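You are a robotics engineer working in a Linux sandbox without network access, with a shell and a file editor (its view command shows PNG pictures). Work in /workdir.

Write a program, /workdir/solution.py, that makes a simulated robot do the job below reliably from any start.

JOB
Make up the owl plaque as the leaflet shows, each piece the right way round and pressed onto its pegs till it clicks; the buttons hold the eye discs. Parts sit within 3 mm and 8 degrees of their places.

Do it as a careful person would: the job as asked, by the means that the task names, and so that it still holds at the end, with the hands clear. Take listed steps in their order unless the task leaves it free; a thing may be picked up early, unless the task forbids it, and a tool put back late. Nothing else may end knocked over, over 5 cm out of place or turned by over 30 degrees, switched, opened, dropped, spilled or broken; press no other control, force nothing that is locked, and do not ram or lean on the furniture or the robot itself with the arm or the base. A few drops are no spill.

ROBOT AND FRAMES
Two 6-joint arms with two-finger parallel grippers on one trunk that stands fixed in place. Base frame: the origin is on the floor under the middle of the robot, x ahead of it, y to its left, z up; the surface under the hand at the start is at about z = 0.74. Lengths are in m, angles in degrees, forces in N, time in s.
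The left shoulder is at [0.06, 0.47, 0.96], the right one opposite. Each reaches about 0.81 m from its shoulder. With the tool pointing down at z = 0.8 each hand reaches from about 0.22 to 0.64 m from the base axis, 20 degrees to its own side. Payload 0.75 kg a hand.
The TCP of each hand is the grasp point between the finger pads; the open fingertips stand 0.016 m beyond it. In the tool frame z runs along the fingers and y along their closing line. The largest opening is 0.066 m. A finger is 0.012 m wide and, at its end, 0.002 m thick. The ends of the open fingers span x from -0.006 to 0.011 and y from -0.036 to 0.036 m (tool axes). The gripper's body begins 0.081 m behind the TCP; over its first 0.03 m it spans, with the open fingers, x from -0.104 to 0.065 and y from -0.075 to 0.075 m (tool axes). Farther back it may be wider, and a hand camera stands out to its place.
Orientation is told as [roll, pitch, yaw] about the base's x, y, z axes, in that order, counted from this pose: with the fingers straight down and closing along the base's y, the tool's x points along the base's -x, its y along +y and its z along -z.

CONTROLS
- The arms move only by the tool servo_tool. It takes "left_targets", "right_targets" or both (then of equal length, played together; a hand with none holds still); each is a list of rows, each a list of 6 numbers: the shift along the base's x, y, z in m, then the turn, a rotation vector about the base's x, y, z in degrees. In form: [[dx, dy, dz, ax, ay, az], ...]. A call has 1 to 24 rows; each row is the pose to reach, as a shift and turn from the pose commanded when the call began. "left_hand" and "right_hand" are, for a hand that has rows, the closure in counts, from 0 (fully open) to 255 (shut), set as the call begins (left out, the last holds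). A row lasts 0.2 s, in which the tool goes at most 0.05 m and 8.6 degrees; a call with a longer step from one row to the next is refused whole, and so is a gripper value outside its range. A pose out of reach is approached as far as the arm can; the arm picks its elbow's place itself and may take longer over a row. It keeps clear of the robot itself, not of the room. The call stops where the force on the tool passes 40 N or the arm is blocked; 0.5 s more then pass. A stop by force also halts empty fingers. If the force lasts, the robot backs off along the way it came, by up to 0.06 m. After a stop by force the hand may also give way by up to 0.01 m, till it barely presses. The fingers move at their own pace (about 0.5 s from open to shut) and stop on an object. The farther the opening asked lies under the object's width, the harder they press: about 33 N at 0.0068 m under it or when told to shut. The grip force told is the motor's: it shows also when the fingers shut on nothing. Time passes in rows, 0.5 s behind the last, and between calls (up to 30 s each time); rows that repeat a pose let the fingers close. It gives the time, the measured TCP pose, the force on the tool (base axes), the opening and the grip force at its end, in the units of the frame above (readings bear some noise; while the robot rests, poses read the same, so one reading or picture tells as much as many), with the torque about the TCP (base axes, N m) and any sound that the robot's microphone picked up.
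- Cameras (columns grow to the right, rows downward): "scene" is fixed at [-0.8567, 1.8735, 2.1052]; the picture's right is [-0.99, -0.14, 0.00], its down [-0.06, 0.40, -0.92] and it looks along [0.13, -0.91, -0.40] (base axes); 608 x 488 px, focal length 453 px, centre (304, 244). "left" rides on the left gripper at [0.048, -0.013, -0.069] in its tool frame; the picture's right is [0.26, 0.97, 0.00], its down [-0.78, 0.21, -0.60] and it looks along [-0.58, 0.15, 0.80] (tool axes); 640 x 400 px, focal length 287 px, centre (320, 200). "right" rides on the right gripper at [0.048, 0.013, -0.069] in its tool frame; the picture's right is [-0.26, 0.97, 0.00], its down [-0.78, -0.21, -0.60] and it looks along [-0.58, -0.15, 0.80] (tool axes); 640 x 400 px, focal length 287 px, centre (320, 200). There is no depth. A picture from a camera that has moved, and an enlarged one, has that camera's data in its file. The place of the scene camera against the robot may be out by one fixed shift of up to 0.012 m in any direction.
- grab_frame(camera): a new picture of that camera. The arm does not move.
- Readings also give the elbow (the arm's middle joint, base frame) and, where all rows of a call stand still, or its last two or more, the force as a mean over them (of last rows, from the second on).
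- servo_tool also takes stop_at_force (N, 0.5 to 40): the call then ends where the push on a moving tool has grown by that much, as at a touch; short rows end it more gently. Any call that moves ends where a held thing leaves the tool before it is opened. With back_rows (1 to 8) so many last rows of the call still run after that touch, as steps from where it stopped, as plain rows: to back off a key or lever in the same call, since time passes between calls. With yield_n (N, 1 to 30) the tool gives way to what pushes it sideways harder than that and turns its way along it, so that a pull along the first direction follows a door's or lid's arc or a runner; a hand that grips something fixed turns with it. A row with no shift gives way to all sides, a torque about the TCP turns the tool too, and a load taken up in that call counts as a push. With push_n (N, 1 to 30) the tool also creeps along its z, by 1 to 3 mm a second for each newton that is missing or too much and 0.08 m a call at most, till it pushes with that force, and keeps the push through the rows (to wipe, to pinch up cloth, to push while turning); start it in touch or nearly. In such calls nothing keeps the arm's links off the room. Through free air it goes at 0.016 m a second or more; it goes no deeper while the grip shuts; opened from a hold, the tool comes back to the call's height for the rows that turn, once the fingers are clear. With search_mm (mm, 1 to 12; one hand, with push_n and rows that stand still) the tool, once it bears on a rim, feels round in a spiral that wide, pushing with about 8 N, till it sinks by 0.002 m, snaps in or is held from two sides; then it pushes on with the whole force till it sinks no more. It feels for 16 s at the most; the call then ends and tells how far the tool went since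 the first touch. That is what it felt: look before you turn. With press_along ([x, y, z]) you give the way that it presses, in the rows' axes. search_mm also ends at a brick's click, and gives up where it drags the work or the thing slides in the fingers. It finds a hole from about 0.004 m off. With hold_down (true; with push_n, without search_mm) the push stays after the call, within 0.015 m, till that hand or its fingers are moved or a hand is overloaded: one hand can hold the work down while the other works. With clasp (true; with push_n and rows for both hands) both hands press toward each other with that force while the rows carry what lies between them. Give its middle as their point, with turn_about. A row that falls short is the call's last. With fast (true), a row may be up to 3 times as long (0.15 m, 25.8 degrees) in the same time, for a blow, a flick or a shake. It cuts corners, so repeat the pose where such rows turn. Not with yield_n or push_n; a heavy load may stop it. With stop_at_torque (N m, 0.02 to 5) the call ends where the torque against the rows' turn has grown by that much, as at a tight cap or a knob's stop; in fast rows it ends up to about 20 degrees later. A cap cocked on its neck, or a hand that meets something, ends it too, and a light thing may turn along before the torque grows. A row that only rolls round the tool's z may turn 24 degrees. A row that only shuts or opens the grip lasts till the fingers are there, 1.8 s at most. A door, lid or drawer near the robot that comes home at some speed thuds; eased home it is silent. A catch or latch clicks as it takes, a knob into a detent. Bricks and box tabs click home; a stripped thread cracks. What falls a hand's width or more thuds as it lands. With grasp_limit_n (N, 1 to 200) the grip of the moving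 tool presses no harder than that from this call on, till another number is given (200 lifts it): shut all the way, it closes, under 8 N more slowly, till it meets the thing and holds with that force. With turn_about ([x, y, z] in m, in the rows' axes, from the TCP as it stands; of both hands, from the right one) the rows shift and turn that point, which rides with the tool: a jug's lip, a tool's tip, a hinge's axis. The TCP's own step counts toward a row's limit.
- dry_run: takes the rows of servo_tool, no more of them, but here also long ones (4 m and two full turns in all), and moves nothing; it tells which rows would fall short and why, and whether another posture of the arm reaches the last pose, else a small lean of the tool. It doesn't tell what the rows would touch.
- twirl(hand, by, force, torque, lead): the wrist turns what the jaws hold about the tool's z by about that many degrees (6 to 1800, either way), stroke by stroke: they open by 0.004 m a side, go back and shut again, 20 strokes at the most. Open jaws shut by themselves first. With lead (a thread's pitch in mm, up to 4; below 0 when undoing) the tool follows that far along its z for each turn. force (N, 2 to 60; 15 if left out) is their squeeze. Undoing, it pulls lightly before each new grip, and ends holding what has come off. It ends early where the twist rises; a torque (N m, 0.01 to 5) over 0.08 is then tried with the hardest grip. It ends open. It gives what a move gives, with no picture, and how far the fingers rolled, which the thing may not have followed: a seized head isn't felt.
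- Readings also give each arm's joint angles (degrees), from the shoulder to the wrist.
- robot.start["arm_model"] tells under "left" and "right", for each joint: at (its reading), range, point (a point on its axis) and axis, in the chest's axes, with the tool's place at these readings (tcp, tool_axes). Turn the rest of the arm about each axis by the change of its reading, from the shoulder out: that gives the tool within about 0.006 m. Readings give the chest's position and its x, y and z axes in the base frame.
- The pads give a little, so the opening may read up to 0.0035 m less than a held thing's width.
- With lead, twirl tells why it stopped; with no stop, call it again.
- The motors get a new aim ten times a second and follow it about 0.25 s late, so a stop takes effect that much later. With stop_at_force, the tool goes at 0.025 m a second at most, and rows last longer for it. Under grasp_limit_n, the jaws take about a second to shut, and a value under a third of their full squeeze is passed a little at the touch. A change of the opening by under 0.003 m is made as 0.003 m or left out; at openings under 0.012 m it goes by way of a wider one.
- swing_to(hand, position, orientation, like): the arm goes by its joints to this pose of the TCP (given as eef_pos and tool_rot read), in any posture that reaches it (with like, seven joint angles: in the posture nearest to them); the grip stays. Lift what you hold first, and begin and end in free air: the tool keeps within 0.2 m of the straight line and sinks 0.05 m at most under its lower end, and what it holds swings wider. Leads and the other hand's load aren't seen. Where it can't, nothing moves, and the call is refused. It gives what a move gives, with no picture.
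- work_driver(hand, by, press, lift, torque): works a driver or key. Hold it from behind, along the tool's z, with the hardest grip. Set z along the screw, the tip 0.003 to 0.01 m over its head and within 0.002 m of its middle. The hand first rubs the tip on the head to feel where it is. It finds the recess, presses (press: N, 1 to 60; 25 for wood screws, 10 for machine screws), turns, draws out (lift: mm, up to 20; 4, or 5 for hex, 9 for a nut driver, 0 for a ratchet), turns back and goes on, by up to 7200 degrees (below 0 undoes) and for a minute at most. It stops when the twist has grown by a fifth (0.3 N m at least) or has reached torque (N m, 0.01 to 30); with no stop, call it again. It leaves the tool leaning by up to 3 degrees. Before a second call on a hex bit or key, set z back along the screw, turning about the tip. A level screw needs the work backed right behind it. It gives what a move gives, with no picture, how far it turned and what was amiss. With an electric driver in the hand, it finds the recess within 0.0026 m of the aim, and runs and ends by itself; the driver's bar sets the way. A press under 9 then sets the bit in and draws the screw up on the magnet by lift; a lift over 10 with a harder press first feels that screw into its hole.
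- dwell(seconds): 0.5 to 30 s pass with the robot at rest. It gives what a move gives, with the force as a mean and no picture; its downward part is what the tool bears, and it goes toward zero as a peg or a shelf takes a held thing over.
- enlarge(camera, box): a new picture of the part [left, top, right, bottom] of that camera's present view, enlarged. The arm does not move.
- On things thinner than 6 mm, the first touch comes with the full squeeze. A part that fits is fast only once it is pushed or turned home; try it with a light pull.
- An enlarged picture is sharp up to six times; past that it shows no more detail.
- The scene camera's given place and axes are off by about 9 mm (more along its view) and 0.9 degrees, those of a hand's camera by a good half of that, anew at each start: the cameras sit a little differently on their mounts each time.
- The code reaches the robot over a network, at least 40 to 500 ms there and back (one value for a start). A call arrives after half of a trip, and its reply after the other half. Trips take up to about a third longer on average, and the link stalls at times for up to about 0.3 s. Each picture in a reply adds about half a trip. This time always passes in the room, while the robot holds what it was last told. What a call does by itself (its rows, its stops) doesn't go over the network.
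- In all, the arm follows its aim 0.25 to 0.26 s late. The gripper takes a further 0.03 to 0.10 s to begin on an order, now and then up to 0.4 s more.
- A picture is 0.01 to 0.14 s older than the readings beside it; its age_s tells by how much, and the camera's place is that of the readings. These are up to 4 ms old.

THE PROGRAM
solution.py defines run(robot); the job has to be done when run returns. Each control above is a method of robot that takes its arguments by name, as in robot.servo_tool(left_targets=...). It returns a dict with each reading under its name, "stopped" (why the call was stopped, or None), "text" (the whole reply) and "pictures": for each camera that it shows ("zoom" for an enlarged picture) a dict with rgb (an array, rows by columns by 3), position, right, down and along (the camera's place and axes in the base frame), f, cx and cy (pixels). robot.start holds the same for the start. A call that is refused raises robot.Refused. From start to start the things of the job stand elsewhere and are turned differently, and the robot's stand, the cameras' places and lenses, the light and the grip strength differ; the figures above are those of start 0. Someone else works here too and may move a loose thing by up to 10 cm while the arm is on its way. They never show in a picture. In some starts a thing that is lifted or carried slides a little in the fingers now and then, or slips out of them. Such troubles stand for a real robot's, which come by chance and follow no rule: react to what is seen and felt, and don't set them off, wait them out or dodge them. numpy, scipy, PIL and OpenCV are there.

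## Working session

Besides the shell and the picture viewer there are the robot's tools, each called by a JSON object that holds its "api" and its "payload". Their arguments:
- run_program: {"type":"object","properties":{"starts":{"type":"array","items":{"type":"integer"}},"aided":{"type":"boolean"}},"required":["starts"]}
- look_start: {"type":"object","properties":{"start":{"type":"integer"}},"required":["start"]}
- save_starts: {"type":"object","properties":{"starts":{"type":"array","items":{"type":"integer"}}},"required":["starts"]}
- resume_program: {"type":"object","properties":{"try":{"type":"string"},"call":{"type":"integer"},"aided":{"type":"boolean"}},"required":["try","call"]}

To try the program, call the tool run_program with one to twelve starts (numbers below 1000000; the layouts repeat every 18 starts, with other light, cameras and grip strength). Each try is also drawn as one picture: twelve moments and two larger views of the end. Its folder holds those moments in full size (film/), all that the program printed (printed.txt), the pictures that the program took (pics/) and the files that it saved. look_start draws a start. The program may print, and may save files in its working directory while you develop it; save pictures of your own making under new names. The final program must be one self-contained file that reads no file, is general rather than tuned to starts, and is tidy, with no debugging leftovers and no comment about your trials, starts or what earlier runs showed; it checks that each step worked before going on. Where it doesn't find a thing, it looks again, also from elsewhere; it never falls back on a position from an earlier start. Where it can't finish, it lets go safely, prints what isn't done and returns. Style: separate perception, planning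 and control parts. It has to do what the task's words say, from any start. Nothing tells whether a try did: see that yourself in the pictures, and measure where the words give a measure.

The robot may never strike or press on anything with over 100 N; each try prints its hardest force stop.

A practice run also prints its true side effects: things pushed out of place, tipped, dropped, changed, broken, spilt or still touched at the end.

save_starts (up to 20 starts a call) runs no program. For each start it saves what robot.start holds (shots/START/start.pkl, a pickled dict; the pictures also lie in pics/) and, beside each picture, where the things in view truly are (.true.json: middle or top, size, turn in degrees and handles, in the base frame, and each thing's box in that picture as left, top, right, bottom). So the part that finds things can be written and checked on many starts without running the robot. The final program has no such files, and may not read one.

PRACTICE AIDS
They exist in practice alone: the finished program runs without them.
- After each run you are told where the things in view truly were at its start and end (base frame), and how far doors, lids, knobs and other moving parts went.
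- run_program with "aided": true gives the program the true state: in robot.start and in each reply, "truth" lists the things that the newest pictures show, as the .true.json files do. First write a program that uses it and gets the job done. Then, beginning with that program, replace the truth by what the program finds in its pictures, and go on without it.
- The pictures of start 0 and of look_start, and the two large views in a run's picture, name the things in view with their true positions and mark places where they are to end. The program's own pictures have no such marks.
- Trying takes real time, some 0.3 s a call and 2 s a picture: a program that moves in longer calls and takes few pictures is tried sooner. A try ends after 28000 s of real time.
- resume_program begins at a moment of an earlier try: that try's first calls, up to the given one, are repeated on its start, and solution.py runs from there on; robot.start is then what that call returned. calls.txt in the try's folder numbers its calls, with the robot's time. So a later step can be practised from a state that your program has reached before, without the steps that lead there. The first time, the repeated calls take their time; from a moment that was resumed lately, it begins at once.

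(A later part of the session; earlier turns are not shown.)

```bash
cd /workdir; cat dev/src/40_planning.py dev/src/50_control.py
```

```text
# ======================================================================================
# Planning
# ======================================================================================

class Trouble(Exception):
    """A step did not work out."""


SIDES = ("left", "right")
TIP_CLEARANCE = 2.5 * MM
CARRY_HEIGHT = 48 * MM
# How much wider than a piece the fingers open to take it, and to let it go.
PICK_MARGIN, RELEASE_MARGIN = 14 * MM, 7 * MM
TILTS = np.array([0, 8, -8, 16, -16, 24, -24, 32]) * DEG
ROCKS = np.array([0, 2.5, -2.5, 5, -5]) * MM


# The tool's pose, and the points that its fingertips sweep, in the axes of a piece.
Stance = namedtuple("Stance", "pose fingers")


class Grip:
    """One hand's pinch on a piece, leaning about its closing line by `tilt`.

    To reach farther the hand may also come in leaning sideways: as the pads shut they then rock the
    piece onto one edge, lifting the other by `rock`.
    """

    def __init__(self, side, pinch, tilt, rock):
        self.side, self.pinch, self.tilt = side, pinch, tilt
        self.cost = (tilt / ((20 if tilt > 0 else 16) * DEG)) ** 2 + abs(rock) / (2.5 * MM)
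        self.axes = flat(pinch.x, pinch.y, pinch.yaw, 0)
        edge = self.axes @ frame((0, -np.sign(rock) * pinch.width / 2, 0))
        self.rocked = edge @ frame(turn=(rock / pinch.width, 0, 0)) @ inverse(edge)
        pad = 3 * MM
        height = TIP_CLEARANCE + FINGERTIP_WIDTH / 2 * abs(np.sin(tilt)) + pad * np.cos(tilt)
        self.leaving = Stance(self._pointing(height, FINGERTIP - [0, 0, pad]), self._fingers(RELEASE_MARGIN))
        self.taking = Stance(self.rocked @ self.leaving.pose, apply(self.rocked, self._fingers(PICK_MARGIN)))

    def _pointing(self, height, point):
        return raised(self.axes, height) @ frame(turn=(0, self.tilt, 0)) @ TOOL_DOWN @ frame(-point)

    def _fingers(self, margin):
        half = self.pinch.width / 2
        section = [(half, 0), (half + margin / 2 + 1.5 * MM, 0), (half + margin / 2 + 5 * MM, 5 * MM)]
        return apply(self.axes, [(x, sign * y, TIP_CLEARANCE + z) for x in (-8 * MM, 0, 8 * MM)
                                 for y, z in section for sign in (1, -1)])

    def pressing(self, shape):
        """The tool's pose at which the shut fingertips' lowest corner touches the top of the piece."""
        return self._pointing(shape.height, FINGERTIP - [np.sign(self.tilt) * FINGERTIP_WIDTH / 2, 0, 0])


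GRIPS = {shape: [Grip(*way) for way in itertools.product(SIDES, PINCHES[shape], TILTS, ROCKS[:1 if shape.round else 5])]
         for shape in PIECES}

# A piece is taken at `source` (its pose, or an equal one) to `goal`: on the board if for a place, else on the mat.
Transfer = namedtuple("Transfer", "cost grip piece source goal place")


def viewpoint(target, yaw, tilt, way):
    """The tool's pose from which its fingers point at the target from this far away."""
    return frame(target, (0, 0, yaw)) @ frame(turn=(0, tilt, 0)) @ TOOL_DOWN @ frame((0, 0, -way))


def equal_poses(thing):
    """The poses, turned about its middle, in which a piece looks the same."""
    turns = np.arange(0, 360, 20 if thing.shape.round else 180 if thing.shape is PERCH else 360)
    return np.array([turned(thing.pose, turn * DEG) for turn in turns])


def penalty(value, good, bad):
    """0 on the good side of `good`, rising to 1 at `bad`, and endless beyond."""
    share = (value - good) / (bad - good)
    return np.where(share <= 1, np.maximum(share, 0) ** 2, np.inf)


class Planner:
    """Chooses hands, grips and paths that the arms reach and that keep clear of the leaflet."""
    RELAY_COST = 2.0
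    SPOTS = grid_around((0.39, 0), (0.16, 0.34), 0.03).reshape(-1, 2)

    def __init__(self, calibration, scene):
        self.calibration, self.scene = calibration, scene
        self.leaflet_margin = 30 * MM

    # ---- postures ----

    def _joints(self, side, tools, near=None):
        arm = self.calibration.arms[side]
        joints = arm.solve(tools, arm.guess(tools) if near is None else near)
        joints = joints - self.calibration.joint_errors(side, joints - self.calibration.joint_errors(side, joints))
        if near is None:
            joints[..., arm.ROLL] = wrap(joints[..., arm.ROLL])
        return joints

    def joints_for(self, side, tools, near=None):
        """The joint readings at which the tool truly stands at a pose."""
        joints = self._joints(side, tools, near)
        if np.isnan(joints).any():
            raise Trouble(f"a pose is out of the {side} arm's reach")
        return joints

    def _lowest_parts(self):
        """The fingertips and what they hold, in the tool's axes."""
        return np.vstack([FINGERTIP] + hulls_of([self.scene.held] if self.scene.held else []))

    def leaflet_room(self, tools):
        if self.scene.leaflet is None:
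            return np.ones(tools.shape[:-2])
        points = np.vstack([GRIPPER_BODY, self._lowest_parts()] + finger_hulls(FULL_OPENING))
        x, y, z = np.moveaxis(apply_each(inverse(self.scene.leaflet) @ tools, points), -1, 0)
        depth, width, height = LEAFLET_SIZE
        off_face = (z * depth - x * height) / np.hypot(depth, height)
        return np.max([off_face, np.abs(y) - width / 2, z - height], axis=0).min(axis=-1) - self.leaflet_margin

    def strain(self, side, tools):
        """How awkward poses are for an arm: 0 if easy, endless if out of reach or too near the leaflet."""
        arm, joints = self.calibration.arms[side], self._joints(side, tools)
        spare = np.minimum(joints - arm.limits[:, 0], arm.limits[:, 1] - joints).min(axis=-1)
        return (4 * penalty(self.leaflet_room(tools), 25 * MM, -10 * MM) + 1.5 * penalty(spare, 20 * DEG, 5 * DEG)
                + 1.5 * penalty(np.linalg.norm(tools[..., :2, 3], axis=-1), 0.28, 0.15)
                + 3 * penalty(joints[..., arm.ELBOW], 60 * DEG, 20 * DEG)
                + penalty(joints[..., arm.PITCH], 100 * DEG, 114 * DEG)
                + 0.15 * penalty(np.abs(joints[..., arm.ROLL]), 0, np.pi))

    def views_of(self, side, target):
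        """Near views of a point, turned and leaning differently."""
        views = []
        for yaws, tilts, way in (((-40, -20, 0), (0, 15), 0.16), ((100, 80, 60), (10, 20, 0), 0.10),
                                 ((-120, -100, -80), (10, 20, 0), 0.12), ((-20, 0, -50), (-12, 0, 20), 0.08)):
            options = np.array([viewpoint(target, yaw * DEG * (1 if side == "left" else -1), tilt * DEG, way)
                                for tilt in tilts for yaw in yaws])
            views.extend(options[self.strain(side, options) < 1.5][:1])
        return views

    # ---- transfers ----

    def _grip_costs(self, grips, poses, obstacles, taking):
        """The cost of taking or leaving a piece with each grip in each of the poses."""
        stances = [grip.taking if taking else grip.leaving for grip in grips]
        tools = poses @ np.array([stance.pose for stance in stances])[:, None]
        fingers = apply_each(poses, np.array([stance.fingers for stance in stances])[:, None])
        room = np.minimum(room_among(fingers, obstacles), 2 * (fingers[..., 2] - TABLE_Z))
        costs = 3 * penalty(room.min(axis=-1), 5 * MM, -4 * MM)
        for side in SIDES:
            usable = np.isfinite(costs) & np.array([grip.side == side for grip in grips])[:, None]
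            costs[usable] += (self.strain(side, tools[usable])
                              + 0.2 * self.strain(side, raised(tools[usable], CARRY_HEIGHT)))
        return costs

    def _grip_options(self, thing, obstacles, taking):
        """For each grip, its cost at a piece and the equal pose in which it is least."""
        poses = equal_poses(thing)
        costs = self._grip_costs(GRIPS[thing.shape], poses, obstacles, taking)
        return costs.min(axis=1), poses[costs.argmin(axis=1)]

    def free_spots(self, shape, obstacles):
        """Poses on the bare mat with room for a piece, by spot and by turn, and which of them are free."""
        poses = np.array([[flat(x, y, yaw * DEG) for yaw in range(0, 360, 30)] for x, y in self.SPOTS])
        points = apply_each(poses, footprint(shape))
        free = (room_among(points, obstacles).min(axis=-1) > 18 * MM) & self.scene.on_bare_mat(points).all(axis=-1)
        if self.scene.leaflet is not None:
            free &= apply(inverse(self.scene.leaflet), points)[..., 0].max(axis=-1) < -30 * MM
        return poses, free

    def _relay(self, piece, picking, sources, placing):
        """The best way to lay a piece where it can be taken up again for its place."""
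        grips, obstacles = GRIPS[piece.shape], self.scene.obstacles(piece)
        poses, free = self.free_spots(piece.shape, obstacles)
        legs = []
        for costs, taking in (picking, False), (placing, True):
            totals = costs + [grip.cost for grip in grips]
            few = np.argsort(totals)[:4]
            table = np.full((len(few),) + free.shape, np.inf)
            table[:, free] = totals[few, None] + self._grip_costs([grips[i] for i in few], poses[free], obstacles, taking)
            legs.append((few, table))
        (few, there), (_, onward) = legs
        onward = onward.min(axis=(0, 2))[:, None] if piece.shape.round else onward.min(axis=0)
        totals = there + onward + self.RELAY_COST
        index, spot, turn = np.unravel_index(totals.argmin(), totals.shape)
        return Transfer(totals.min(), grips[few[index]], piece, sources[few[index]], poses[spot, turn], None)

    def _route(self, piece, place):
        """The next move that brings a piece to its place, with the cost of the whole way."""
        grips, obstacles = GRIPS[piece.shape], self.scene.obstacles(piece)
        picking, sources = self._grip_options(piece, obstacles, taking=True)
        placing, goals = self._grip_options(Thing(piece.shape, self.scene.board @ place.pose), obstacles, taking=False)
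        totals = picking + placing + [grip.cost for grip in grips]
        best = totals.argmin()
        routes = [Transfer(totals[best], grips[best], piece, sources[best], inverse(self.scene.board) @ goals[best], place)]
        if totals[best] > self.RELAY_COST:
            routes.append(self._relay(piece, picking, sources, placing))
        return min(routes, key=lambda route: route.cost)

    def next_transfer(self, places):
        """Pair the loose pieces with these places, all for the same shape, and return the easiest move."""
        pieces = [piece for piece in self.scene.loose if piece.shape is places[0].shape]
        routes = [[self._route(piece, place) for place in places] for piece in pieces]
        pairing = min(([row[column] for row, column in zip(routes, order)]
                       for order in itertools.permutations(range(len(places)))),
                      key=lambda moves: sum(min(move.cost, 100) for move in moves))
        move = min(pairing, key=lambda option: option.cost)
        if move.cost == np.inf:
            raise Trouble(f"neither arm can take the {places[0].shape.name} to its place")
        return move

    def spot_for_held(self, side, tool):
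        """The nearest easy pose on the mat for the piece in a hand."""
        shape, pose = self.scene.held
        poses, free = self.free_spots(shape, self.scene.obstacles())
        tools = poses[free] @ inverse(pose)
        costs = self.strain(side, tools) + np.linalg.norm(gap_to(tools, tool) * [5, 5, 5, 0.3, 0.3, 0.3], axis=-1)
        if not np.isfinite(costs).any():
            raise Trouble(f"there is no room to lay the {shape.name} down")
        return poses[free][costs.argmin()]

    # ---- paths ----

    def line(self, side, start, tool):
        """Joint rows that take the tool straight to a near pose."""
        origin = self.calibration.tool(side, start)
        step = step_between(origin, tool)
        count = int(np.linalg.norm(step[:3]) / (15 * MM)) + 1
        return self.joints_for(side, np.array([nudge(origin, step * (k + 1) / count) for k in range(count)]),
                               np.tile(start, (count, 1)))

    def path(self, side, start, goal):
        """Joint rows from one posture to another, drawn back towards the robot if the leaflet asks for it."""
        best = -np.inf, None
        for back in np.arange(0, 0.2, 0.04):
            stops = [start, goal] if back == 0 else [
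                start, self._drawn_back(side, start, back), self._drawn_back(side, goal, back), goal]
            rows = np.vstack([self._leg(side, *ends) for ends in itertools.pairwise(stops)])
            room = self.leaflet_room(self.calibration.tool(side, np.vstack([start, rows])))
            if room.min() >= min(room[0], room[-1], 15 * MM) - 2 * MM:
                return rows
            if room.min() > best[0]:
                best = room.min(), rows
        return best[1]

    def _drawn_back(self, side, joints, way):
        arm = self.calibration.arms[side]
        pose = arm.pose(joints)
        moved = arm.solve(frame((-min(way, max(pose[0, 3] - 0.27, 0)), 0, way / 3)) @ pose, joints)
        return np.where(np.isnan(moved), joints, moved)

    def _leg(self, side, start, goal):
        """Rows that turn the joints evenly while the height of the hand's lowest point changes evenly too."""
        arm = self.calibration.arms[side]
        poses = arm.pose(np.linspace(start, goal, 9))
        steps = gap_to(poses[:-1], poses[1:])
        count = int(8 * max(np.linalg.norm(steps[:, :3], axis=1).max() / 0.033,
                            np.linalg.norm(steps[:, 3:], axis=1).max() / (7.5 * DEG))) + 1
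        rows = np.linspace(start, goal, count + 1)
        heights = apply_each(self.calibration.tool(side, rows), self._lowest_parts())[..., 2].min(axis=1)
        poses = arm.pose(rows)
        poses[:, 2, 3] += np.linspace(heights[0], heights[-1], count + 1) - heights
        level = arm.solve(poses, rows)
        return np.where(np.isnan(level), rows, level)[1:]


# ======================================================================================
# Control
# ======================================================================================

class Hand:
    """One arm and its gripper.

    A joint comes to rest short of its aim, by its slack against the way it went plus a droop that
    changes with the posture. The hand learns the droop as it moves and aims past its goal by both.
    """
    SLACK = np.array([0.12, 0.75, 0.28, 0.15, 0.14, 0.12]) * DEG
    # A joint is turned back only for an error larger than this.
    LEAST_REVERSAL = np.array([0.04, 0.12, 0.04, 0.06, 0.06, 0.08]) * DEG
    STIFFNESS = np.array([3, 4.7, 6.5, 1.5, 3, 1]) / DEG

    def __init__(self, robot, side, calibration):
        self.robot, self.side, self.calibration = robot, side, calibration
        self.arm = calibration.arms[side]
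        self.clicks = 0
        self._note(robot.start)
        self.aim, self.droop, self.sense = self.joints, np.zeros(6), np.ones(6)
        self.mat = np.float32([140, 152, 130])

    @property
    def tool(self):
        return self.calibration.tool(self.side, self.joints)

    def _note(self, reply):
        self.joints = self.arm.read(reply, self.side)
        self.opening = reply[self.side + "_gripper_width"]
        self.clicks += any(sound in str(reply.get("heard")) for sound in ("snap", "click"))

    def look(self, reply=None):
        """A new view, with the fingers masked out."""
        picture = (reply or self.robot.grab_frame(camera=self.side))["pictures"][self.side]
        self.joints = self.arm.solve(camera_pose(picture) @ inverse(self.arm.mount), self.joints)
        self.calibration.arrive(self.side, self.joints)
        view = View(picture, self.side, self.joints, self.calibration, self.mat)
        self.mat = view.mat
        return view.without([apply(view.tool, hull) for hull in finger_hulls(self.opening)], margin=3)

    def _rows(self, aims):
        """The aims, with as many others in between as the longest allowed row asks for."""
        rows = []
        for first, last in itertools.pairwise([self.aim] + list(aims)):
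            gap = gap_to(self.arm.pose(first), self.arm.pose(last))
            count = int(max(np.linalg.norm(gap[:3]) / 0.045, np.linalg.norm(gap[3:]) / (8 * DEG))) + 1
            rows.extend(np.linspace(first, last, count + 1)[1:])
        return rows

    def _send(self, aims, **options):
        rows = self._rows(aims)
        for first in range(0, len(rows), 18):
            chunk = np.array(rows[first:first + 18])
            targets = gap_to(self.arm.pose(self.aim), self.arm.pose(chunk)) / [1, 1, 1, DEG, DEG, DEG]
            reply = self.robot.servo_tool(**{self.side + "_targets": targets.tolist()}, **options)
            self._note(reply)
            if reply["stopped"] or "out of reach" in reply["text"]:
                self.aim = self.joints
                raise Trouble(f"the {self.side} arm was stopped: {reply['stopped'] or 'out of reach'}")
            self.aim = chunk[-1]

    def _learn(self, turning_points):
        lag, way = self.aim - self.joints, (self.joints - turning_points) * self.sense
        gain = np.interp(way, [0.1 * DEG, 0.3 * DEG, 10 * DEG], [0, 0.35, 0.9])
        self.droop = self.droop + gain * (lag - self.sense * self.SLACK - self.droop)
        play = self.SLACK + 0.25 * DEG
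        self.droop = np.clip(self.droop, lag - play, lag + play)

    def follow(self, rows, in_touch=False):
        """Go through these postures, taking up each joint's slack where it turns back."""
        turning_points, farthest, aims = self.joints, self.joints, []
        for row in rows:
            turns = (row - farthest) * self.sense < -self.LEAST_REVERSAL
            self.sense, turning_points = np.where(turns, -self.sense, self.sense), np.where(turns, farthest, turning_points)
            farthest = np.where((row - farthest) * self.sense > 0, row, farthest)
            aims.append(row + self.droop + self.sense * self.SLACK)
        self._send(aims + aims[-1:] * (len(aims) > 2))
        if not in_touch:
            self._learn(turning_points)

    def bear_down(self, posture, force):
        """Push straight down with about this force on what the tool touches in this posture."""
        true_posture = posture + self.calibration.joint_errors(self.side, posture)
        aim = posture + self.droop - force * self.arm.jacobian(true_posture)[2] / self.STIFFNESS
        aim[self.arm.SHOULDER] += self.SLACK[self.arm.SHOULDER]
        self._send([aim] * 2)

    def swing(self, joints):
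        """Go to a posture through free air; this also makes the robot's own aim known again."""
        pose, before = self.arm.pose(joints), self.joints
        angles = Rotation.from_matrix((pose @ TOOL_DOWN)[:3, :3]).as_euler("xyz", degrees=True)
        self._note(self.robot.swing_to(hand=self.side, position=pose[:3, 3].tolist(), orientation=angles.tolist(),
                                       like=np.insert(joints / DEG, 2, 0).tolist()))
        self.aim, self.sense = joints, np.where(joints < before, -1, 1)
        self._learn(before)

    def grip(self, opening):
        counts = int(round(255 * np.clip(1 - opening / FULL_OPENING, 0, 1)))
        self._send([self.aim] * 4, **{self.side + "_hand": counts})
```

```bash
cd /workdir; cat dev/src/60_job.py
```

```text
# ======================================================================================
# The job
# ======================================================================================

class Job:
    """Surveys the mat, then takes the pieces to their places one after another."""
    # Postures for the left hand (the right one's are mirrored): the tool's x, y and z, its yaw and its lean.
    LOOKOUTS = [(0.30, 0.28, 1.00, 0, 10), (0.45, 0.28, 0.98, 0, 0), (0.33, 0.05, 1.02, 0, 10)]
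    OTHER_LOOKOUTS = [(0.27, 0.42, 0.95, -20, 15), (0.42, 0.42, 0.92, -50, 0), (0.38, 0.15, 0.92, 30, 0),
                      (0.27, 0.12, 0.93, -20, 15)]
    REST = (0.30, 0.46, 1.00, 0, 0)
    # Where a piece is aimed, in turn, when it has come down on top of its pegs.
    AIMS = np.array([(0, 0), (0, 0), (0, 0), (1, 0), (-1, 0), (0, 1), (0, -1),
                     (1.3, 1.3), (-1.3, -1.3), (1.3, -1.3), (-1.3, 1.3)]) * MM
    PRESSING_FORCES = np.arange(10, 33, 3)
    TRIES_PER_PIECE = 7

    def __init__(self, robot):
        self.robot = robot
        self.calibration = Calibration({side: Kinematics(robot.start, side) for side in SIDES})
        self.scene = Scene(self.calibration)
        self.planner = Planner(self.calibration, self.scene)
        self.hands = {side: Hand(robot, side, self.calibration) for side in SIDES}
        self.hand = None
        self.last_seen = {}

    # ---- moving ----

    def posture(self, side, x, y, z, yaw, lean):
        mirror = 1 if side == "left" else -1
        return self.planner.joints_for(side, viewpoint((x, y * mirror, z), yaw * mirror * DEG, lean * DEG, 0))

    def use(self, side):
        """Work with this hand from now on, once the other is out of its way."""
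        if self.hand not in (None, self.hands[side]):
            self.rest()
        self.hand = self.hands[side]

    def rest(self):
        self.travel(self.posture(self.hand.side, *self.REST))

    def travel(self, joints):
        self.hand.follow(self.planner.path(self.hand.side, self.hand.joints, joints))

    def go(self, tool):
        self.travel(self.planner.joints_for(self.hand.side, tool))

    def steer(self, tool, tolerance=np.inf, in_touch=False):
        """A short straight move, repeated a few times until the tool stands within the tolerance."""
        for _ in range(4):
            self.hand.follow(self.planner.line(self.hand.side, self.hand.joints, tool), in_touch)
            if np.linalg.norm(gap_to(self.hand.tool, tool) * [1, 1, 0.6, 0.04, 0.04, 0.04]) < tolerance:
                return

    def rise(self):
        """Lift the hand straight up to the height at which it passes over everything on the mat."""
        tool = self.hand.tool
        self.steer(raised(tool, max(TABLE_Z + CARRY_HEIGHT + TIP_CLEARANCE - apply(tool, FINGERTIP)[2], 5 * MM)))

    def sink(self, tool, start):
        """Lower the tool in small steps from a height above a pose; returns the height at which it ends."""
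        reached = start
        for height in np.r_[np.arange(start, 0.5 * MM, -2 * MM)[1:], 0]:
            self.steer(raised(tool, height), in_touch=True)
            before, reached = reached, gap_to(tool, self.hand.tool)[2]
            if reached > max(height + 3 * MM, before - MM) and height < start - 3 * MM:
                break
        return reached

    # ---- looking ----

    def look_from(self, postures):
        views = []
        for joints in postures:
            self.travel(joints)
            views.append(self.hand.look())
            self.scene.see_board(views[-1])
        return views

    def look_over(self, side, lookouts):
        self.use(side)
        return self.look_from([self.posture(side, *lookout) for lookout in lookouts])

    def look_at(self, side, target):
        self.use(side)
        return self.look_from([self.planner.joints_for(side, tool) for tool in self.planner.views_of(side, target)])

    def survey(self):
        """Calibrate the cameras on the fingers and the arms on the board, and find everything."""
        for side, hand in self.hands.items():
            view = hand.look(self.robot.start)
            view.hidden[:] = 0
            self.calibration.see_fingers(view, find_fingers(view, hand.opening))
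            hand.swing(self.posture(side, *self.REST))
        views = []
        for lookouts in self.LOOKOUTS, self.OTHER_LOOKOUTS:
            for side in SIDES:
                views += self.look_over(side, lookouts)
            if self.scene.board_found:
                break
        else:
            raise Trouble("the back board was not found")
        for side in reversed(SIDES):
            self.scene.leaflet = find_leaflet([view.refresh() for view in views])
            self.look_at(side, self.scene.board[:3, 3])
        self.scene.leaflet = find_leaflet([view.refresh() for view in views])
        self.planner.leaflet_margin = 8 * MM
        self.scene.take_stock(views)

    def seek_near(self, shape, target):
        side = max(SIDES, key=lambda side: (len(self.planner.views_of(side, target)), side == self.hand.side))
        self.use(side)
        self.hand.grip(FULL_OPENING)
        views = self.look_at(side, target)
        self.scene.take_stock(views)
        if self.scene.missing(shape) and len(views) > 1:
            self.scene.find_fallen(views, shape, target[:2])

    def seek(self, shape):
        """Look for a missing piece where it was last seen, then all over the mat, then on the board."""
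        if shape in self.last_seen:
            self.seek_near(shape, np.r_[self.last_seen[shape][:2, 3], TABLE_Z])
        for lookouts, side in itertools.product((self.LOOKOUTS, self.OTHER_LOOKOUTS), SIDES):
            if self.scene.missing(shape):
                self.scene.take_stock(self.look_over(side, lookouts))
        if self.scene.missing(shape):
            self.seek_near(shape, self.scene.board[:3, 3])

    def sight(self):
        """Look at the held piece and the board; returns whether the board was seen."""
        view = self.hand.look()
        if not self.scene.see_held(view):
            raise Trouble(f"the {self.scene.held.shape.name} does not sit in the fingers as it should")
        return self.scene.see_board(view)

    # ---- handling pieces ----

    def pick(self, move):
        """Take up a piece; returns False, with the scene brought up to date, if it has been moved."""
        grip, piece = move.grip, Thing(move.piece.shape, move.source)
        self.scene.loose = self.scene.others(move.piece) + [piece]
        self.calibration.restart("piece", piece.pose)
        self.last_seen[piece.shape] = piece.pose
        self.use(grip.side)
        self.go(raised(piece.pose @ grip.taking.pose, CARRY_HEIGHT))
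        self.hand.grip(grip.pinch.width + PICK_MARGIN)
        for height, tolerance in (14 * MM, 2 * MM), (0, 1.2 * MM), (None, None):
            before, piece = piece, self.scene.see_piece(self.hand.look(), piece)
            if piece is None or np.linalg.norm(step_between(before.pose, piece.pose) * [1, 1, 1, 0, 0, 0.05]) > 15 * MM:
                self.rise()
                return False
            if height is not None:
                self.steer(raised(piece.pose @ grip.taking.pose, height), tolerance)
        self.hand.grip(0)
        if not -5 * MM < self.hand.opening - grip.pinch.width < 2 * MM:
            self.scene.loose = self.scene.others(piece)
            raise Trouble(f"the fingers missed the {piece.shape.name}")
        in_tool = inverse(self.hand.tool) @ piece.pose @ grip.rocked
        self.scene.take(piece, frame((0, -(in_tool @ grip.axes)[1, 3], 0)) @ in_tool)
        self.rise()
        return True

    def release(self):
        """Open the fingers a little and lift them off; returns the piece where it was let go."""
        shape, pose = self.scene.held
        piece = Thing(shape, self.hand.tool @ pose)
        self.hand.grip(self.hand.opening + 2 * MM + RELEASE_MARGIN)
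        self.scene.held, self.last_seen[shape] = None, piece.pose
        self.rise()
        return piece

    def lay_down(self, pose):
        self.go(raised(pose, CARRY_HEIGHT) @ inverse(self.scene.held.pose))
        self.sight()
        tool = pose @ inverse(self.scene.held.pose)
        self.steer(raised(tool, 5 * MM))
        self.sink(raised(tool, -MM), 6 * MM)
        piece = self.release()
        self.scene.loose.append(Thing(piece.shape, levelled(piece.pose)))

    def thread(self, move):
        """Lower the held piece onto its pegs; where it lands on top of them, lift it, look and try again."""
        def tool(height, aim=(0, 0)):
            return self.scene.board @ frame((*aim, height)) @ move.goal @ inverse(self.scene.held.pose)

        hover = max(CARRY_HEIGHT - move.goal[2, 3], move.place.peg_height + 22 * MM)
        for _ in range(3):
            expected = self.scene.board
            self.go(tool(hover))
            if not self.sight():
                raise Trouble("the board is not where it was")
            if distance(expected, self.scene.board) < 15 * MM:
                break
        over = move.place.peg_height + 3 * MM
        self.steer(tool(over + 5 * MM))
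        for aim in self.AIMS:
            self.sight()
            self.steer(tool(over, aim), 1.5 * MM)
            if self.sink(tool(0, aim), over) < 3.5 * MM:
                return
            self.calibration.loosen("board")
            self.steer(tool(over + 3 * MM))
        raise Trouble(f"the {move.place.shape.name} does not go onto its pegs")

    def press(self, move):
        """Press on the piece with the shut fingertips, harder and harder; returns whether it clicked."""
        tool = self.scene.board @ move.goal @ move.grip.pressing(move.place.shape)
        clicks = self.hand.clicks
        self.hand.grip(0)
        self.steer(raised(tool, 5 * MM), 1.5 * MM)
        self.sink(raised(tool, -2 * MM), 7 * MM)
        touching = self.hand.joints
        for force in self.PRESSING_FORCES:
            if self.hand.clicks > clicks:
                break
            self.hand.bear_down(touching, force)
        self.hand.bear_down(touching, 0)
        self.calibration.loosen("board")
        self.rise()
        return self.hand.clicks > clicks

    def inspect(self, place):
        view = self.hand.look()
        return self.scene.see_board(view) and self.scene.see_seated(view, place)

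    def put_on(self, move):
        clicks = self.hand.clicks
        self.thread(move)
        self.release()
        self.calibration.loosen("board")
        for _ in range(3):
            if self.hand.clicks > clicks:
                break
            if not self.inspect(move.place):
                raise Trouble(f"the {move.place.shape.name} is not at its place")
            if not move.place.clicks or self.press(move):
                break
        else:
            raise Trouble(f"the {move.place.shape.name} does not click")
        self.scene.filled.append(move.place)

    def recover(self):
        """After trouble: lift the hand clear and lay down what it still holds."""
        held = self.scene.held
        if held and self.hand.opening < 5 * MM:
            self.scene.held, self.last_seen[held.shape] = None, self.hand.tool @ held.pose
        elif not held:
            self.hand.grip(self.hand.opening + RELEASE_MARGIN)
        self.calibration.loosen("board")
        self.rise()
        self.hand.swing(self.planner.joints_for(self.hand.side, raised(self.hand.tool, 0.03), self.hand.joints))
        if self.scene.held:
            self.lay_down(self.planner.spot_for_held(self.hand.side, self.hand.tool))

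    # ---- the whole ----

    def advance(self, places):
        """Bring one piece to one of these places, or nearer to it."""
        shape = places[0].shape
        if self.scene.missing(shape) >= len(places):
            self.seek(shape)
        if self.scene.missing(shape) >= len(places):
            raise Trouble(f"no loose {shape.name} was found")
        move = self.planner.next_transfer(places)
        if not self.pick(move):
            return
        if move.place is None:
            self.lay_down(move.goal)
        else:
            self.put_on(move)

    def persist(self, action, done, tries):
        """Repeat an action until its aim is reached, getting clear after any trouble."""
        troubled = False
        for _ in range(tries):
            try:
                if troubled:
                    self.recover()
                troubled = False
                action()
            except (Trouble, self.robot.Refused) as trouble:
                print(f"Trying again: {trouble}.")
                troubled = True
            if done():
                return
        raise Trouble("too many tries have failed")

    def open_places(self, places):
        return [place for place in places if place not in self.scene.filled]

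    def withdraw(self):
        """Let go of whatever is held, on the mat if that can be done, and take the hand out of the way."""
        for action in self.recover, self.let_go, self.rest:
            try:
                action()
            except (Trouble, self.robot.Refused) as trouble:
                print(f"While withdrawing: {trouble}.")

    def let_go(self):
        if self.scene.held:
            self.release()

    def run(self):
        try:
            self.survey()
            for step in STEPS:
                self.persist(lambda: self.advance(self.open_places(step)), lambda: not self.open_places(step),
                             self.TRIES_PER_PIECE * len(step))
            self.rest()
            print("The owl plaque is made up.")
        except (Trouble, self.robot.Refused) as trouble:
            print(f"Giving up: {trouble}.")
            if self.hand:
                self.withdraw()
            print("Not done: " + ", ".join(place.shape.name for place in self.open_places(PLACES)) + ".")


def run(robot):
    Job(robot).run()
```

```bash
cd /workdir; cat dev/probe.py; cat dev/x6.py; cat dev/x8.py; cat dev/brief.sh; cat dev/ed.py; cat dev/layouts.py; cat /tmp/t11.py; cat dev/show.py; cat dev/rp.py
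```

```text
# ---------------- development instrumentation ----------------
import pickle as _pk, time as _time, traceback as _tb
np.set_printoptions(precision=2, suppress=True, linewidth=190)
_LOG = []; _NOTES = []
_UNIT = np.array([MM, MM, MM, DEG, DEG, DEG])
class _Robot:
    def __init__(s, robot): s._r = robot; s.start = robot.start; s.Refused = robot.Refused; s.n = 0; s.truth = {}
    def __getattr__(s, name):
        def call(**k):
            o = getattr(s._r, name)(**k); s.n += 1
            _LOG.append((name, k, {a: b for a, b in o.items() if a != 'pictures'}, {c: {a: b for a, b in p.items() if a != 'rgb'} for c, p in o.get('pictures', {}).items()}))
            known = ('clock', 'left_', 'right_', 'chest', 'left joints allow', 'right joints allow')
            extra = [l for l in o['text'].split('\n') if l.strip() and not l.startswith(known)]
            if name != 'grab_frame' and (o.get('stopped') or extra): print(f'  [{s.n}] {name} stopped={o.get("stopped")} {extra}')
            return o
        return call
def _say(*a): print(f'[{_R.n}]', *a)
def _wrap(cls, name, after):
    old = getattr(cls, name)
    def new(*a, **k):
        r = old(*a, **k); after(r, *a, **k); return r
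    setattr(cls, name, new)
def _fmt(T): return f'({T[0,3]:.4f} {T[1,3]:.4f} {T[2,3]:.4f} yaw {yaw_of(T)/DEG:.1f} tilt {tilt_of(T)/DEG:.1f})'
_last = {}
def _keep(r, cal, view, name, found): _last['fit'] = found; _NOTES.append((_R.n, name, view.camera.copy(), found))
_wrap(Calibration, 'see_thing', _keep)
_wrap(Scene, 'see_board', lambda r, s, v: _say('board', r, _fmt(s.board), f'seen {_last["fit"].seen:.2f} agr {_last["fit"].agreement:.2f}' if r else '', 'tipz %.1f' % ((apply(v.tool, FINGERTIP)[2] - TABLE_Z) / MM)))
_wrap(Scene, 'see_piece', lambda r, s, v, p: _say('piece', p.shape.name, r and _fmt(r.pose), f'seen {_last["fit"].seen:.2f} agr {_last["fit"].agreement:.2f}' if r else '', 'tipz %.1f' % ((apply(v.tool, FINGERTIP)[2] - TABLE_Z) / MM)))
_wrap(Scene, 'see_held', lambda r, s, v: _say('held', r, step_between(_last['grasp'], s.held.pose) / _UNIT, 'slid' if s.grasp is s.held.pose else ''))
_wrap(Scene, 'take', lambda r, s, p, g: _last.update(grasp=g))
_wrap(Scene, 'see_seated', lambda r, s, v, p: _say('seated', p.shape.name, r))
_wrap(Scene, 'take_stock', lambda r, s, v: _say('stock', [(t.shape.name, _fmt(t.pose)) for t in s.loose], 'leaflet', None if s.leaflet is None else _fmt(s.leaflet)))
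_wrap(Scene, 'find_fallen', lambda r, s, *a: _say('fallen', [(t.shape.name, _fmt(t.pose)) for t in s.loose]))
_wrap(Planner, 'next_transfer', lambda m, p, places: _say('=== MOVE', m.piece.shape.name, m.grip.side, 'tilt %.0f' % (m.grip.tilt / DEG), 'rock %.1f' % (tilt_of(m.grip.rocked) / DEG), 'cost %.2f' % m.cost, 'RELAY ' + _fmt(m.goal) if m.place is None else '', 'clock', _LOG[-1][2].get('clock')))
_wrap(Job, 'steer', lambda r, j, tool, *a, **k: _V and _say('steer left', gap_to(j.hand.tool, tool) / _UNIT, 'droop', j.hand.droop / DEG))
_wrap(Job, 'go', lambda r, j, tool, *a, **k: _V and _say('go left', gap_to(j.hand.tool, tool) / _UNIT, 'droop', j.hand.droop / DEG))
_wrap(Job, 'sink', lambda r, j, tool, start: _say('sink to %.1f' % (r / MM), 'off', gap_to(j.hand.tool, tool) / _UNIT, 'F', np.array(_LOG[-1][2][j.hand.side + '_contact_force'])))
_wrap(Hand, 'bear_down', lambda r, h, p, f: _say('bear', f, 'moved', gap_to(h.calibration.tool(h.side, p), h.tool) / _UNIT, 'F', np.array(_LOG[-1][2][h.side + '_contact_force'])))
_wrap(Hand, 'grip', lambda r, h, o: _say('grip', round(o, 4), '->', h.opening, _LOG[-1][2][h.side + '_gripper_force']))
def _after_thread(r, j, move):
    j.sight(); _say('THREADED', move.place.shape.name, 'bias', gap_to(move.goal, inverse(j.scene.board) @ j.hand.tool @ j.scene.held.pose) / _UNIT)
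_wrap(Job, 'thread', _after_thread)
_V = True
def _main(robot, body):
    global _R
    _R = _Robot(robot); _pk.dump(robot.start, open('start.pkl', 'wb'))
    try: body(_R)
    except Exception: print(_tb.format_exc())
    _pk.dump((_LOG, [(n, a, c, tuple(f._replace(edges=tuple(f.edges)))) for n, a, c, f in _NOTES]), open('log.pkl', 'wb'))
class _Hybrid:
    """Replays the first n calls of a logged run, then goes live."""
    def __init__(s, robot, run, n):
        import glob
        from PIL import Image
        s.live, s.N, s.k, s.Refused = robot, n, 0, robot.Refused
        d = glob.glob(f'/workdir/runs/0{run}' + ('' if 'start' in str(run) else '_*'))[0]; s.log = _pk.load(open(d + '/log.pkl', 'rb'))[0]; s.start = _pk.load(open(d + '/start.pkl', 'rb'))
        s.files = iter(sorted(f for f in glob.glob(d + '/pics/*.png') if not f.split('/')[-1].startswith('000_'))); s.Image = Image
    def __getattr__(s, name):
        def call(**k):
            if s.k >= s.N: return getattr(s.live, name)(**k)
            n, a, r, pics = s.log[s.k]; assert n == name, (s.k, n, name); s.k += 1
            return dict(r, pictures={c: dict(p, rgb=np.array(s.Image.open(next(s.files)).convert('RGB'))) for c, p in pics.items()})
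        return call
def _truth(*names):
    o = next(l[2] for l in _LOG[::-1] if l[2].get('truth'))
    return [(t['name'][4:], t['centre'], t['yaw'], t['foot_top_z']) for t in o['truth'] if any(n in t['name'] for n in names)]
class _Stop(Exception): pass
def _body(robot):
    job = Job(robot); old = Job.sink
    def sink(j, tool, start):
        r = old(j, tool, start)
        if robot.n >= 60: raise _Stop(tool)
        return r
    Job.sink = sink
    try: job.run()
    except _Stop as s: tool = s.args[0]
    Job.sink = old; h = job.hand; side = h.side
    def report(tag):
        job.calibration.loosen('board'); job.sight()
        print(tag, 'piece in board', gap_to(turned(STEPS[0][0].pose, np.pi * round(yaw_of(inverse(STEPS[0][0].pose) @ inverse(job.scene.board) @ h.tool @ job.scene.held.pose) / np.pi)), inverse(job.scene.board) @ h.tool @ job.scene.held.pose) / _UNIT, _fmt(job.scene.board))
    report('before')
    for k in range(4):
        r = robot.servo_tool(**{side + '_targets': [[0] * 6] * 2}, push_n=8, search_mm=3, press_along=[0, 0, -1])
        h._note(r); print(r['clock'], r[side + '_contact_force']); h.aim = h.joints
        report('after search')
        h.swing(job.planner.joints_for(side, raised(h.tool, 0.02), h.joints)); report('lifted')
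        goal = turned(STEPS[0][0].pose, np.pi * round(yaw_of(inverse(STEPS[0][0].pose) @ inverse(job.scene.board) @ h.tool @ job.scene.held.pose) / np.pi))
        aim = [(2, 0), (0, 2), (-1.5, -1.5), (0, 0)][k]
        t = job.scene.board @ frame((aim[0] * MM, aim[1] * MM, 0)) @ goal @ inverse(job.scene.held.pose)
        job.steer(raised(t, 10 * MM), 1.5 * MM); job.sink(raised(t, 5 * MM), 5 * MM); report('landed')
def run(robot): _main(_Hybrid(robot, '22_start2', 60), _body)
def _body(robot):
    job = Job(robot); out = []
    for side in ('right',):
        hand = job.hands[side]; hand.swing(job.posture(side, 0.33, 0.1, 0.9, 0, 0)); job.hand = hand
        for y in (0.0, 0.12, 0.25):
          for yaw in (0, 45, 90, 135, 180, -45, -90, -135):
            for tilt in (0, -16, 16):
                start = hand.arm.pose(hand.aim)
                xs = np.arange(0.33, 0.10, -0.01)
                tools = np.array([viewpoint((x, -y, 0.77), -yaw * DEG, tilt * DEG, 0) for x in xs])
                rows = np.array([np.r_[t[:3, 3] - start[:3, 3], Rotation.from_matrix(t[:3, :3] @ start[:3, :3].T).as_rotvec() / DEG] for t in tools])
                try: r = robot._r.dry_run(**{side + '_targets': rows.tolist()}); txt = r['text']
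                except robot.Refused as e: txt = str(e)
                out.append((y, yaw, tilt, txt)); print(y, yaw, tilt, txt[:400].replace('\n', ' | '))
def run(robot): _main(robot, _body)
#!/bin/bash
for d in $(for r in "$@"; do ls -d /workdir/runs/0$r*; done); do echo "##### $d"; grep -E "MOVE|Trying|Giving|Not done|made up|THREADED|None  tipz|seated.*False|fallen|Error|While|snap|slid|board False.*tipz [0-5]?[0-9]\.|sink to ([5-9]|[1-9][0-9])\." $d/printed.txt | awk '/sink to/{printf "x"; next} /heard/{printf "(snap)"; next} {print substr($0,1,170)}'; done
import glob
def sub(a,b):
    fs=[f for f in glob.glob('/workdir/dev/src/*.py')+['/workdir/dev/probe.py'] if a in open(f).read()]
    assert len(fs)==1,(a,fs); s=open(fs[0]).read(); assert s.count(a)==1,(a,s.count(a)); open(fs[0],'w').write(s.replace(a,b))
def between(a,b,new):
    fs=[f for f in glob.glob('/workdir/dev/src/*.py') if a in open(f).read()]
    assert len(fs)==1,(a,fs); s=open(fs[0]).read(); i=s.index(a); j=len(s) if b is None else s.index(b,i+1); open(fs[0],'w').write(s[:i]+new+s[j:])
NAMES={'owl back board':BOARD,'owl perch':PERCH,'owl belly':BELLY,'owl beak':BEAK,'owl wing':WING,'eye disc':DISC,'eye button':BUTTON}
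def truth_thing(t):
    sh=NAMES[t['name']]; T=flat(*t['centre'][:2],(t['yaw']+(0 if sh is PERCH else 90))*DEG,t['foot_top_z'][0])
    return Thing(sh,T@frame((-.0084,0,0)) if sh is BOARD else T)
def layout(n):
    out=[]; leaf=None
    for s in range(n,54,18):
        for f in glob.glob(f'/workdir/shots/{s}/pics/*.true.json'):
            for t in json.load(open(f))['things']:
                if t['name']=='owl leaflet': leaf=flat(*t['centre'][:2],(t['yaw']+90)*DEG)@frame((-.0965,0,0)); leafyaw=t['yaw']
                if t['name'] in NAMES:
                    th=truth_thing(t)
                    if not any(o.shape is th.shape and distance(o.pose,th.pose)<.01 for o in out): out.append(th)
    return out,leaf
exec(open('dev/dv.py').read()); exec(open('dev/layouts.py').read())
for n in range(18):
    things,leaf=layout(n); st=pickle.load(open(f'shots/{n}/start.pkl','rb'))
    cal=Calibration({s:Kinematics(st,s) for s in SIDES}); sc=Scene(cal); pl=Planner(cal,sc); sc.leaflet=leaf; pl.leaflet_margin=8*MM; sc.bare_mat[:]=True
    board=[t for t in things if t.shape is BOARD][0]; cal.restart('board',board.pose); sc.loose=[t for t in things if t is not board]
    t0=time.time(); out=[]
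    for step in STEPS:
        for _ in range(5):
            places=[p for p in step if p not in sc.filled]
            if not places or not any(t.shape is step[0].shape for t in sc.loose): break
            try: m=pl.next_transfer(places)
            except Trouble as e: out.append('FAIL '+step[0].shape.name); break
            out.append(f'{step[0].shape.name[-4:]}:{m.grip.side[0]}{m.cost:.1f}/{m.grip.tilt/DEG:.0f}'+('' if tilt_of(m.grip.rocked)<.01 else 'R%.0f'%(tilt_of(m.grip.rocked)/DEG))+('' if m.place else '>(%.2f,%.2f)'%tuple(m.goal[:2,3])))
            sc.loose=sc.others(m.piece)
            if m.place: sc.filled.append(m.place)
            else: sc.loose.append(Thing(m.piece.shape,m.goal))
    print(n,' '.join(out),'%.1fs'%(time.time()-t0))
exec(open('/workdir/dev/rp.py').read())
run=sys.argv[1]; d,log,notes=load(run); ims=[]
want=[int(a) for a in sys.argv[2:] if a.isdigit()]
for n in want:
    p=next(iter(log[n-1][2]['pictures'].values())); im=rgbof(p)['rgb'].copy()
    if 'raw' not in sys.argv:
      for m,name,cam,f in notes:
        if m==n:
            pose,edges=f[0],Edges(*f[1]); loc=apply(inverse(cam)@pose,edges.points); px=np.array([p['cx'],p['cy']])+p['f']*loc[:,:2]/loc[:,2:]
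            w=edges.weights/max(edges.weights.max(),1e-9)
            for q,a in zip(px,w): cv2.circle(im,tuple(int(v) for v in (q-.5)*16),14,(0,255,255) if a>.5 else (255,0,0),-1,cv2.LINE_AA,4)
    if 'top' in sys.argv: im=im[:260]
    cv2.putText(im,str(n),(5,20),0,.7,(255,255,0),2); ims.append(im)
sheet(ims,2 if len(ims)>1 else 1)
exec(open('/workdir/dev/dv.py').read())
def load(run):
    d=glob.glob(f'/workdir/runs/0{run}' + ('' if 'start' in str(run) else '_*'))[0]; log,notes=pickle.load(open(d+'/log.pkl','rb'))
    files=sorted(f for f in glob.glob(d+'/pics/*.png') if not os.path.basename(f).startswith('000_'))
    k=0; out=[]
    for name,args,rep,pics in log:
        rep=dict(rep); rep['pictures']={}
        for c,p in pics.items():
            rep['pictures'][c]=dict(p,file=files[k]); k+=1
        out.append((name,args,rep))
    return d,out,notes
def rgbof(p): return dict(p,rgb=np.array(Image.open(p['file']).convert('RGB')))
class Replay:
    Refused=RuntimeError
    def __init__(s,run,start=None):
        s.d,s.log,s.notes=load(run); s.n=0
        s.start=pickle.load(open(s.d+'/start.pkl','rb')) if os.path.exists(s.d+'/start.pkl') else pickle.load(open(f'/workdir/shots/{s.d.split("start")[-1]}/start.pkl','rb'))
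    def __getattr__(s,name):
        def call(**k):
            n,a,r=s.log[s.n]; assert n==name,(s.n,n,name); s.n+=1
            return dict(r,pictures={c:rgbof(p) for c,p in r['pictures'].items()})
        return call
```

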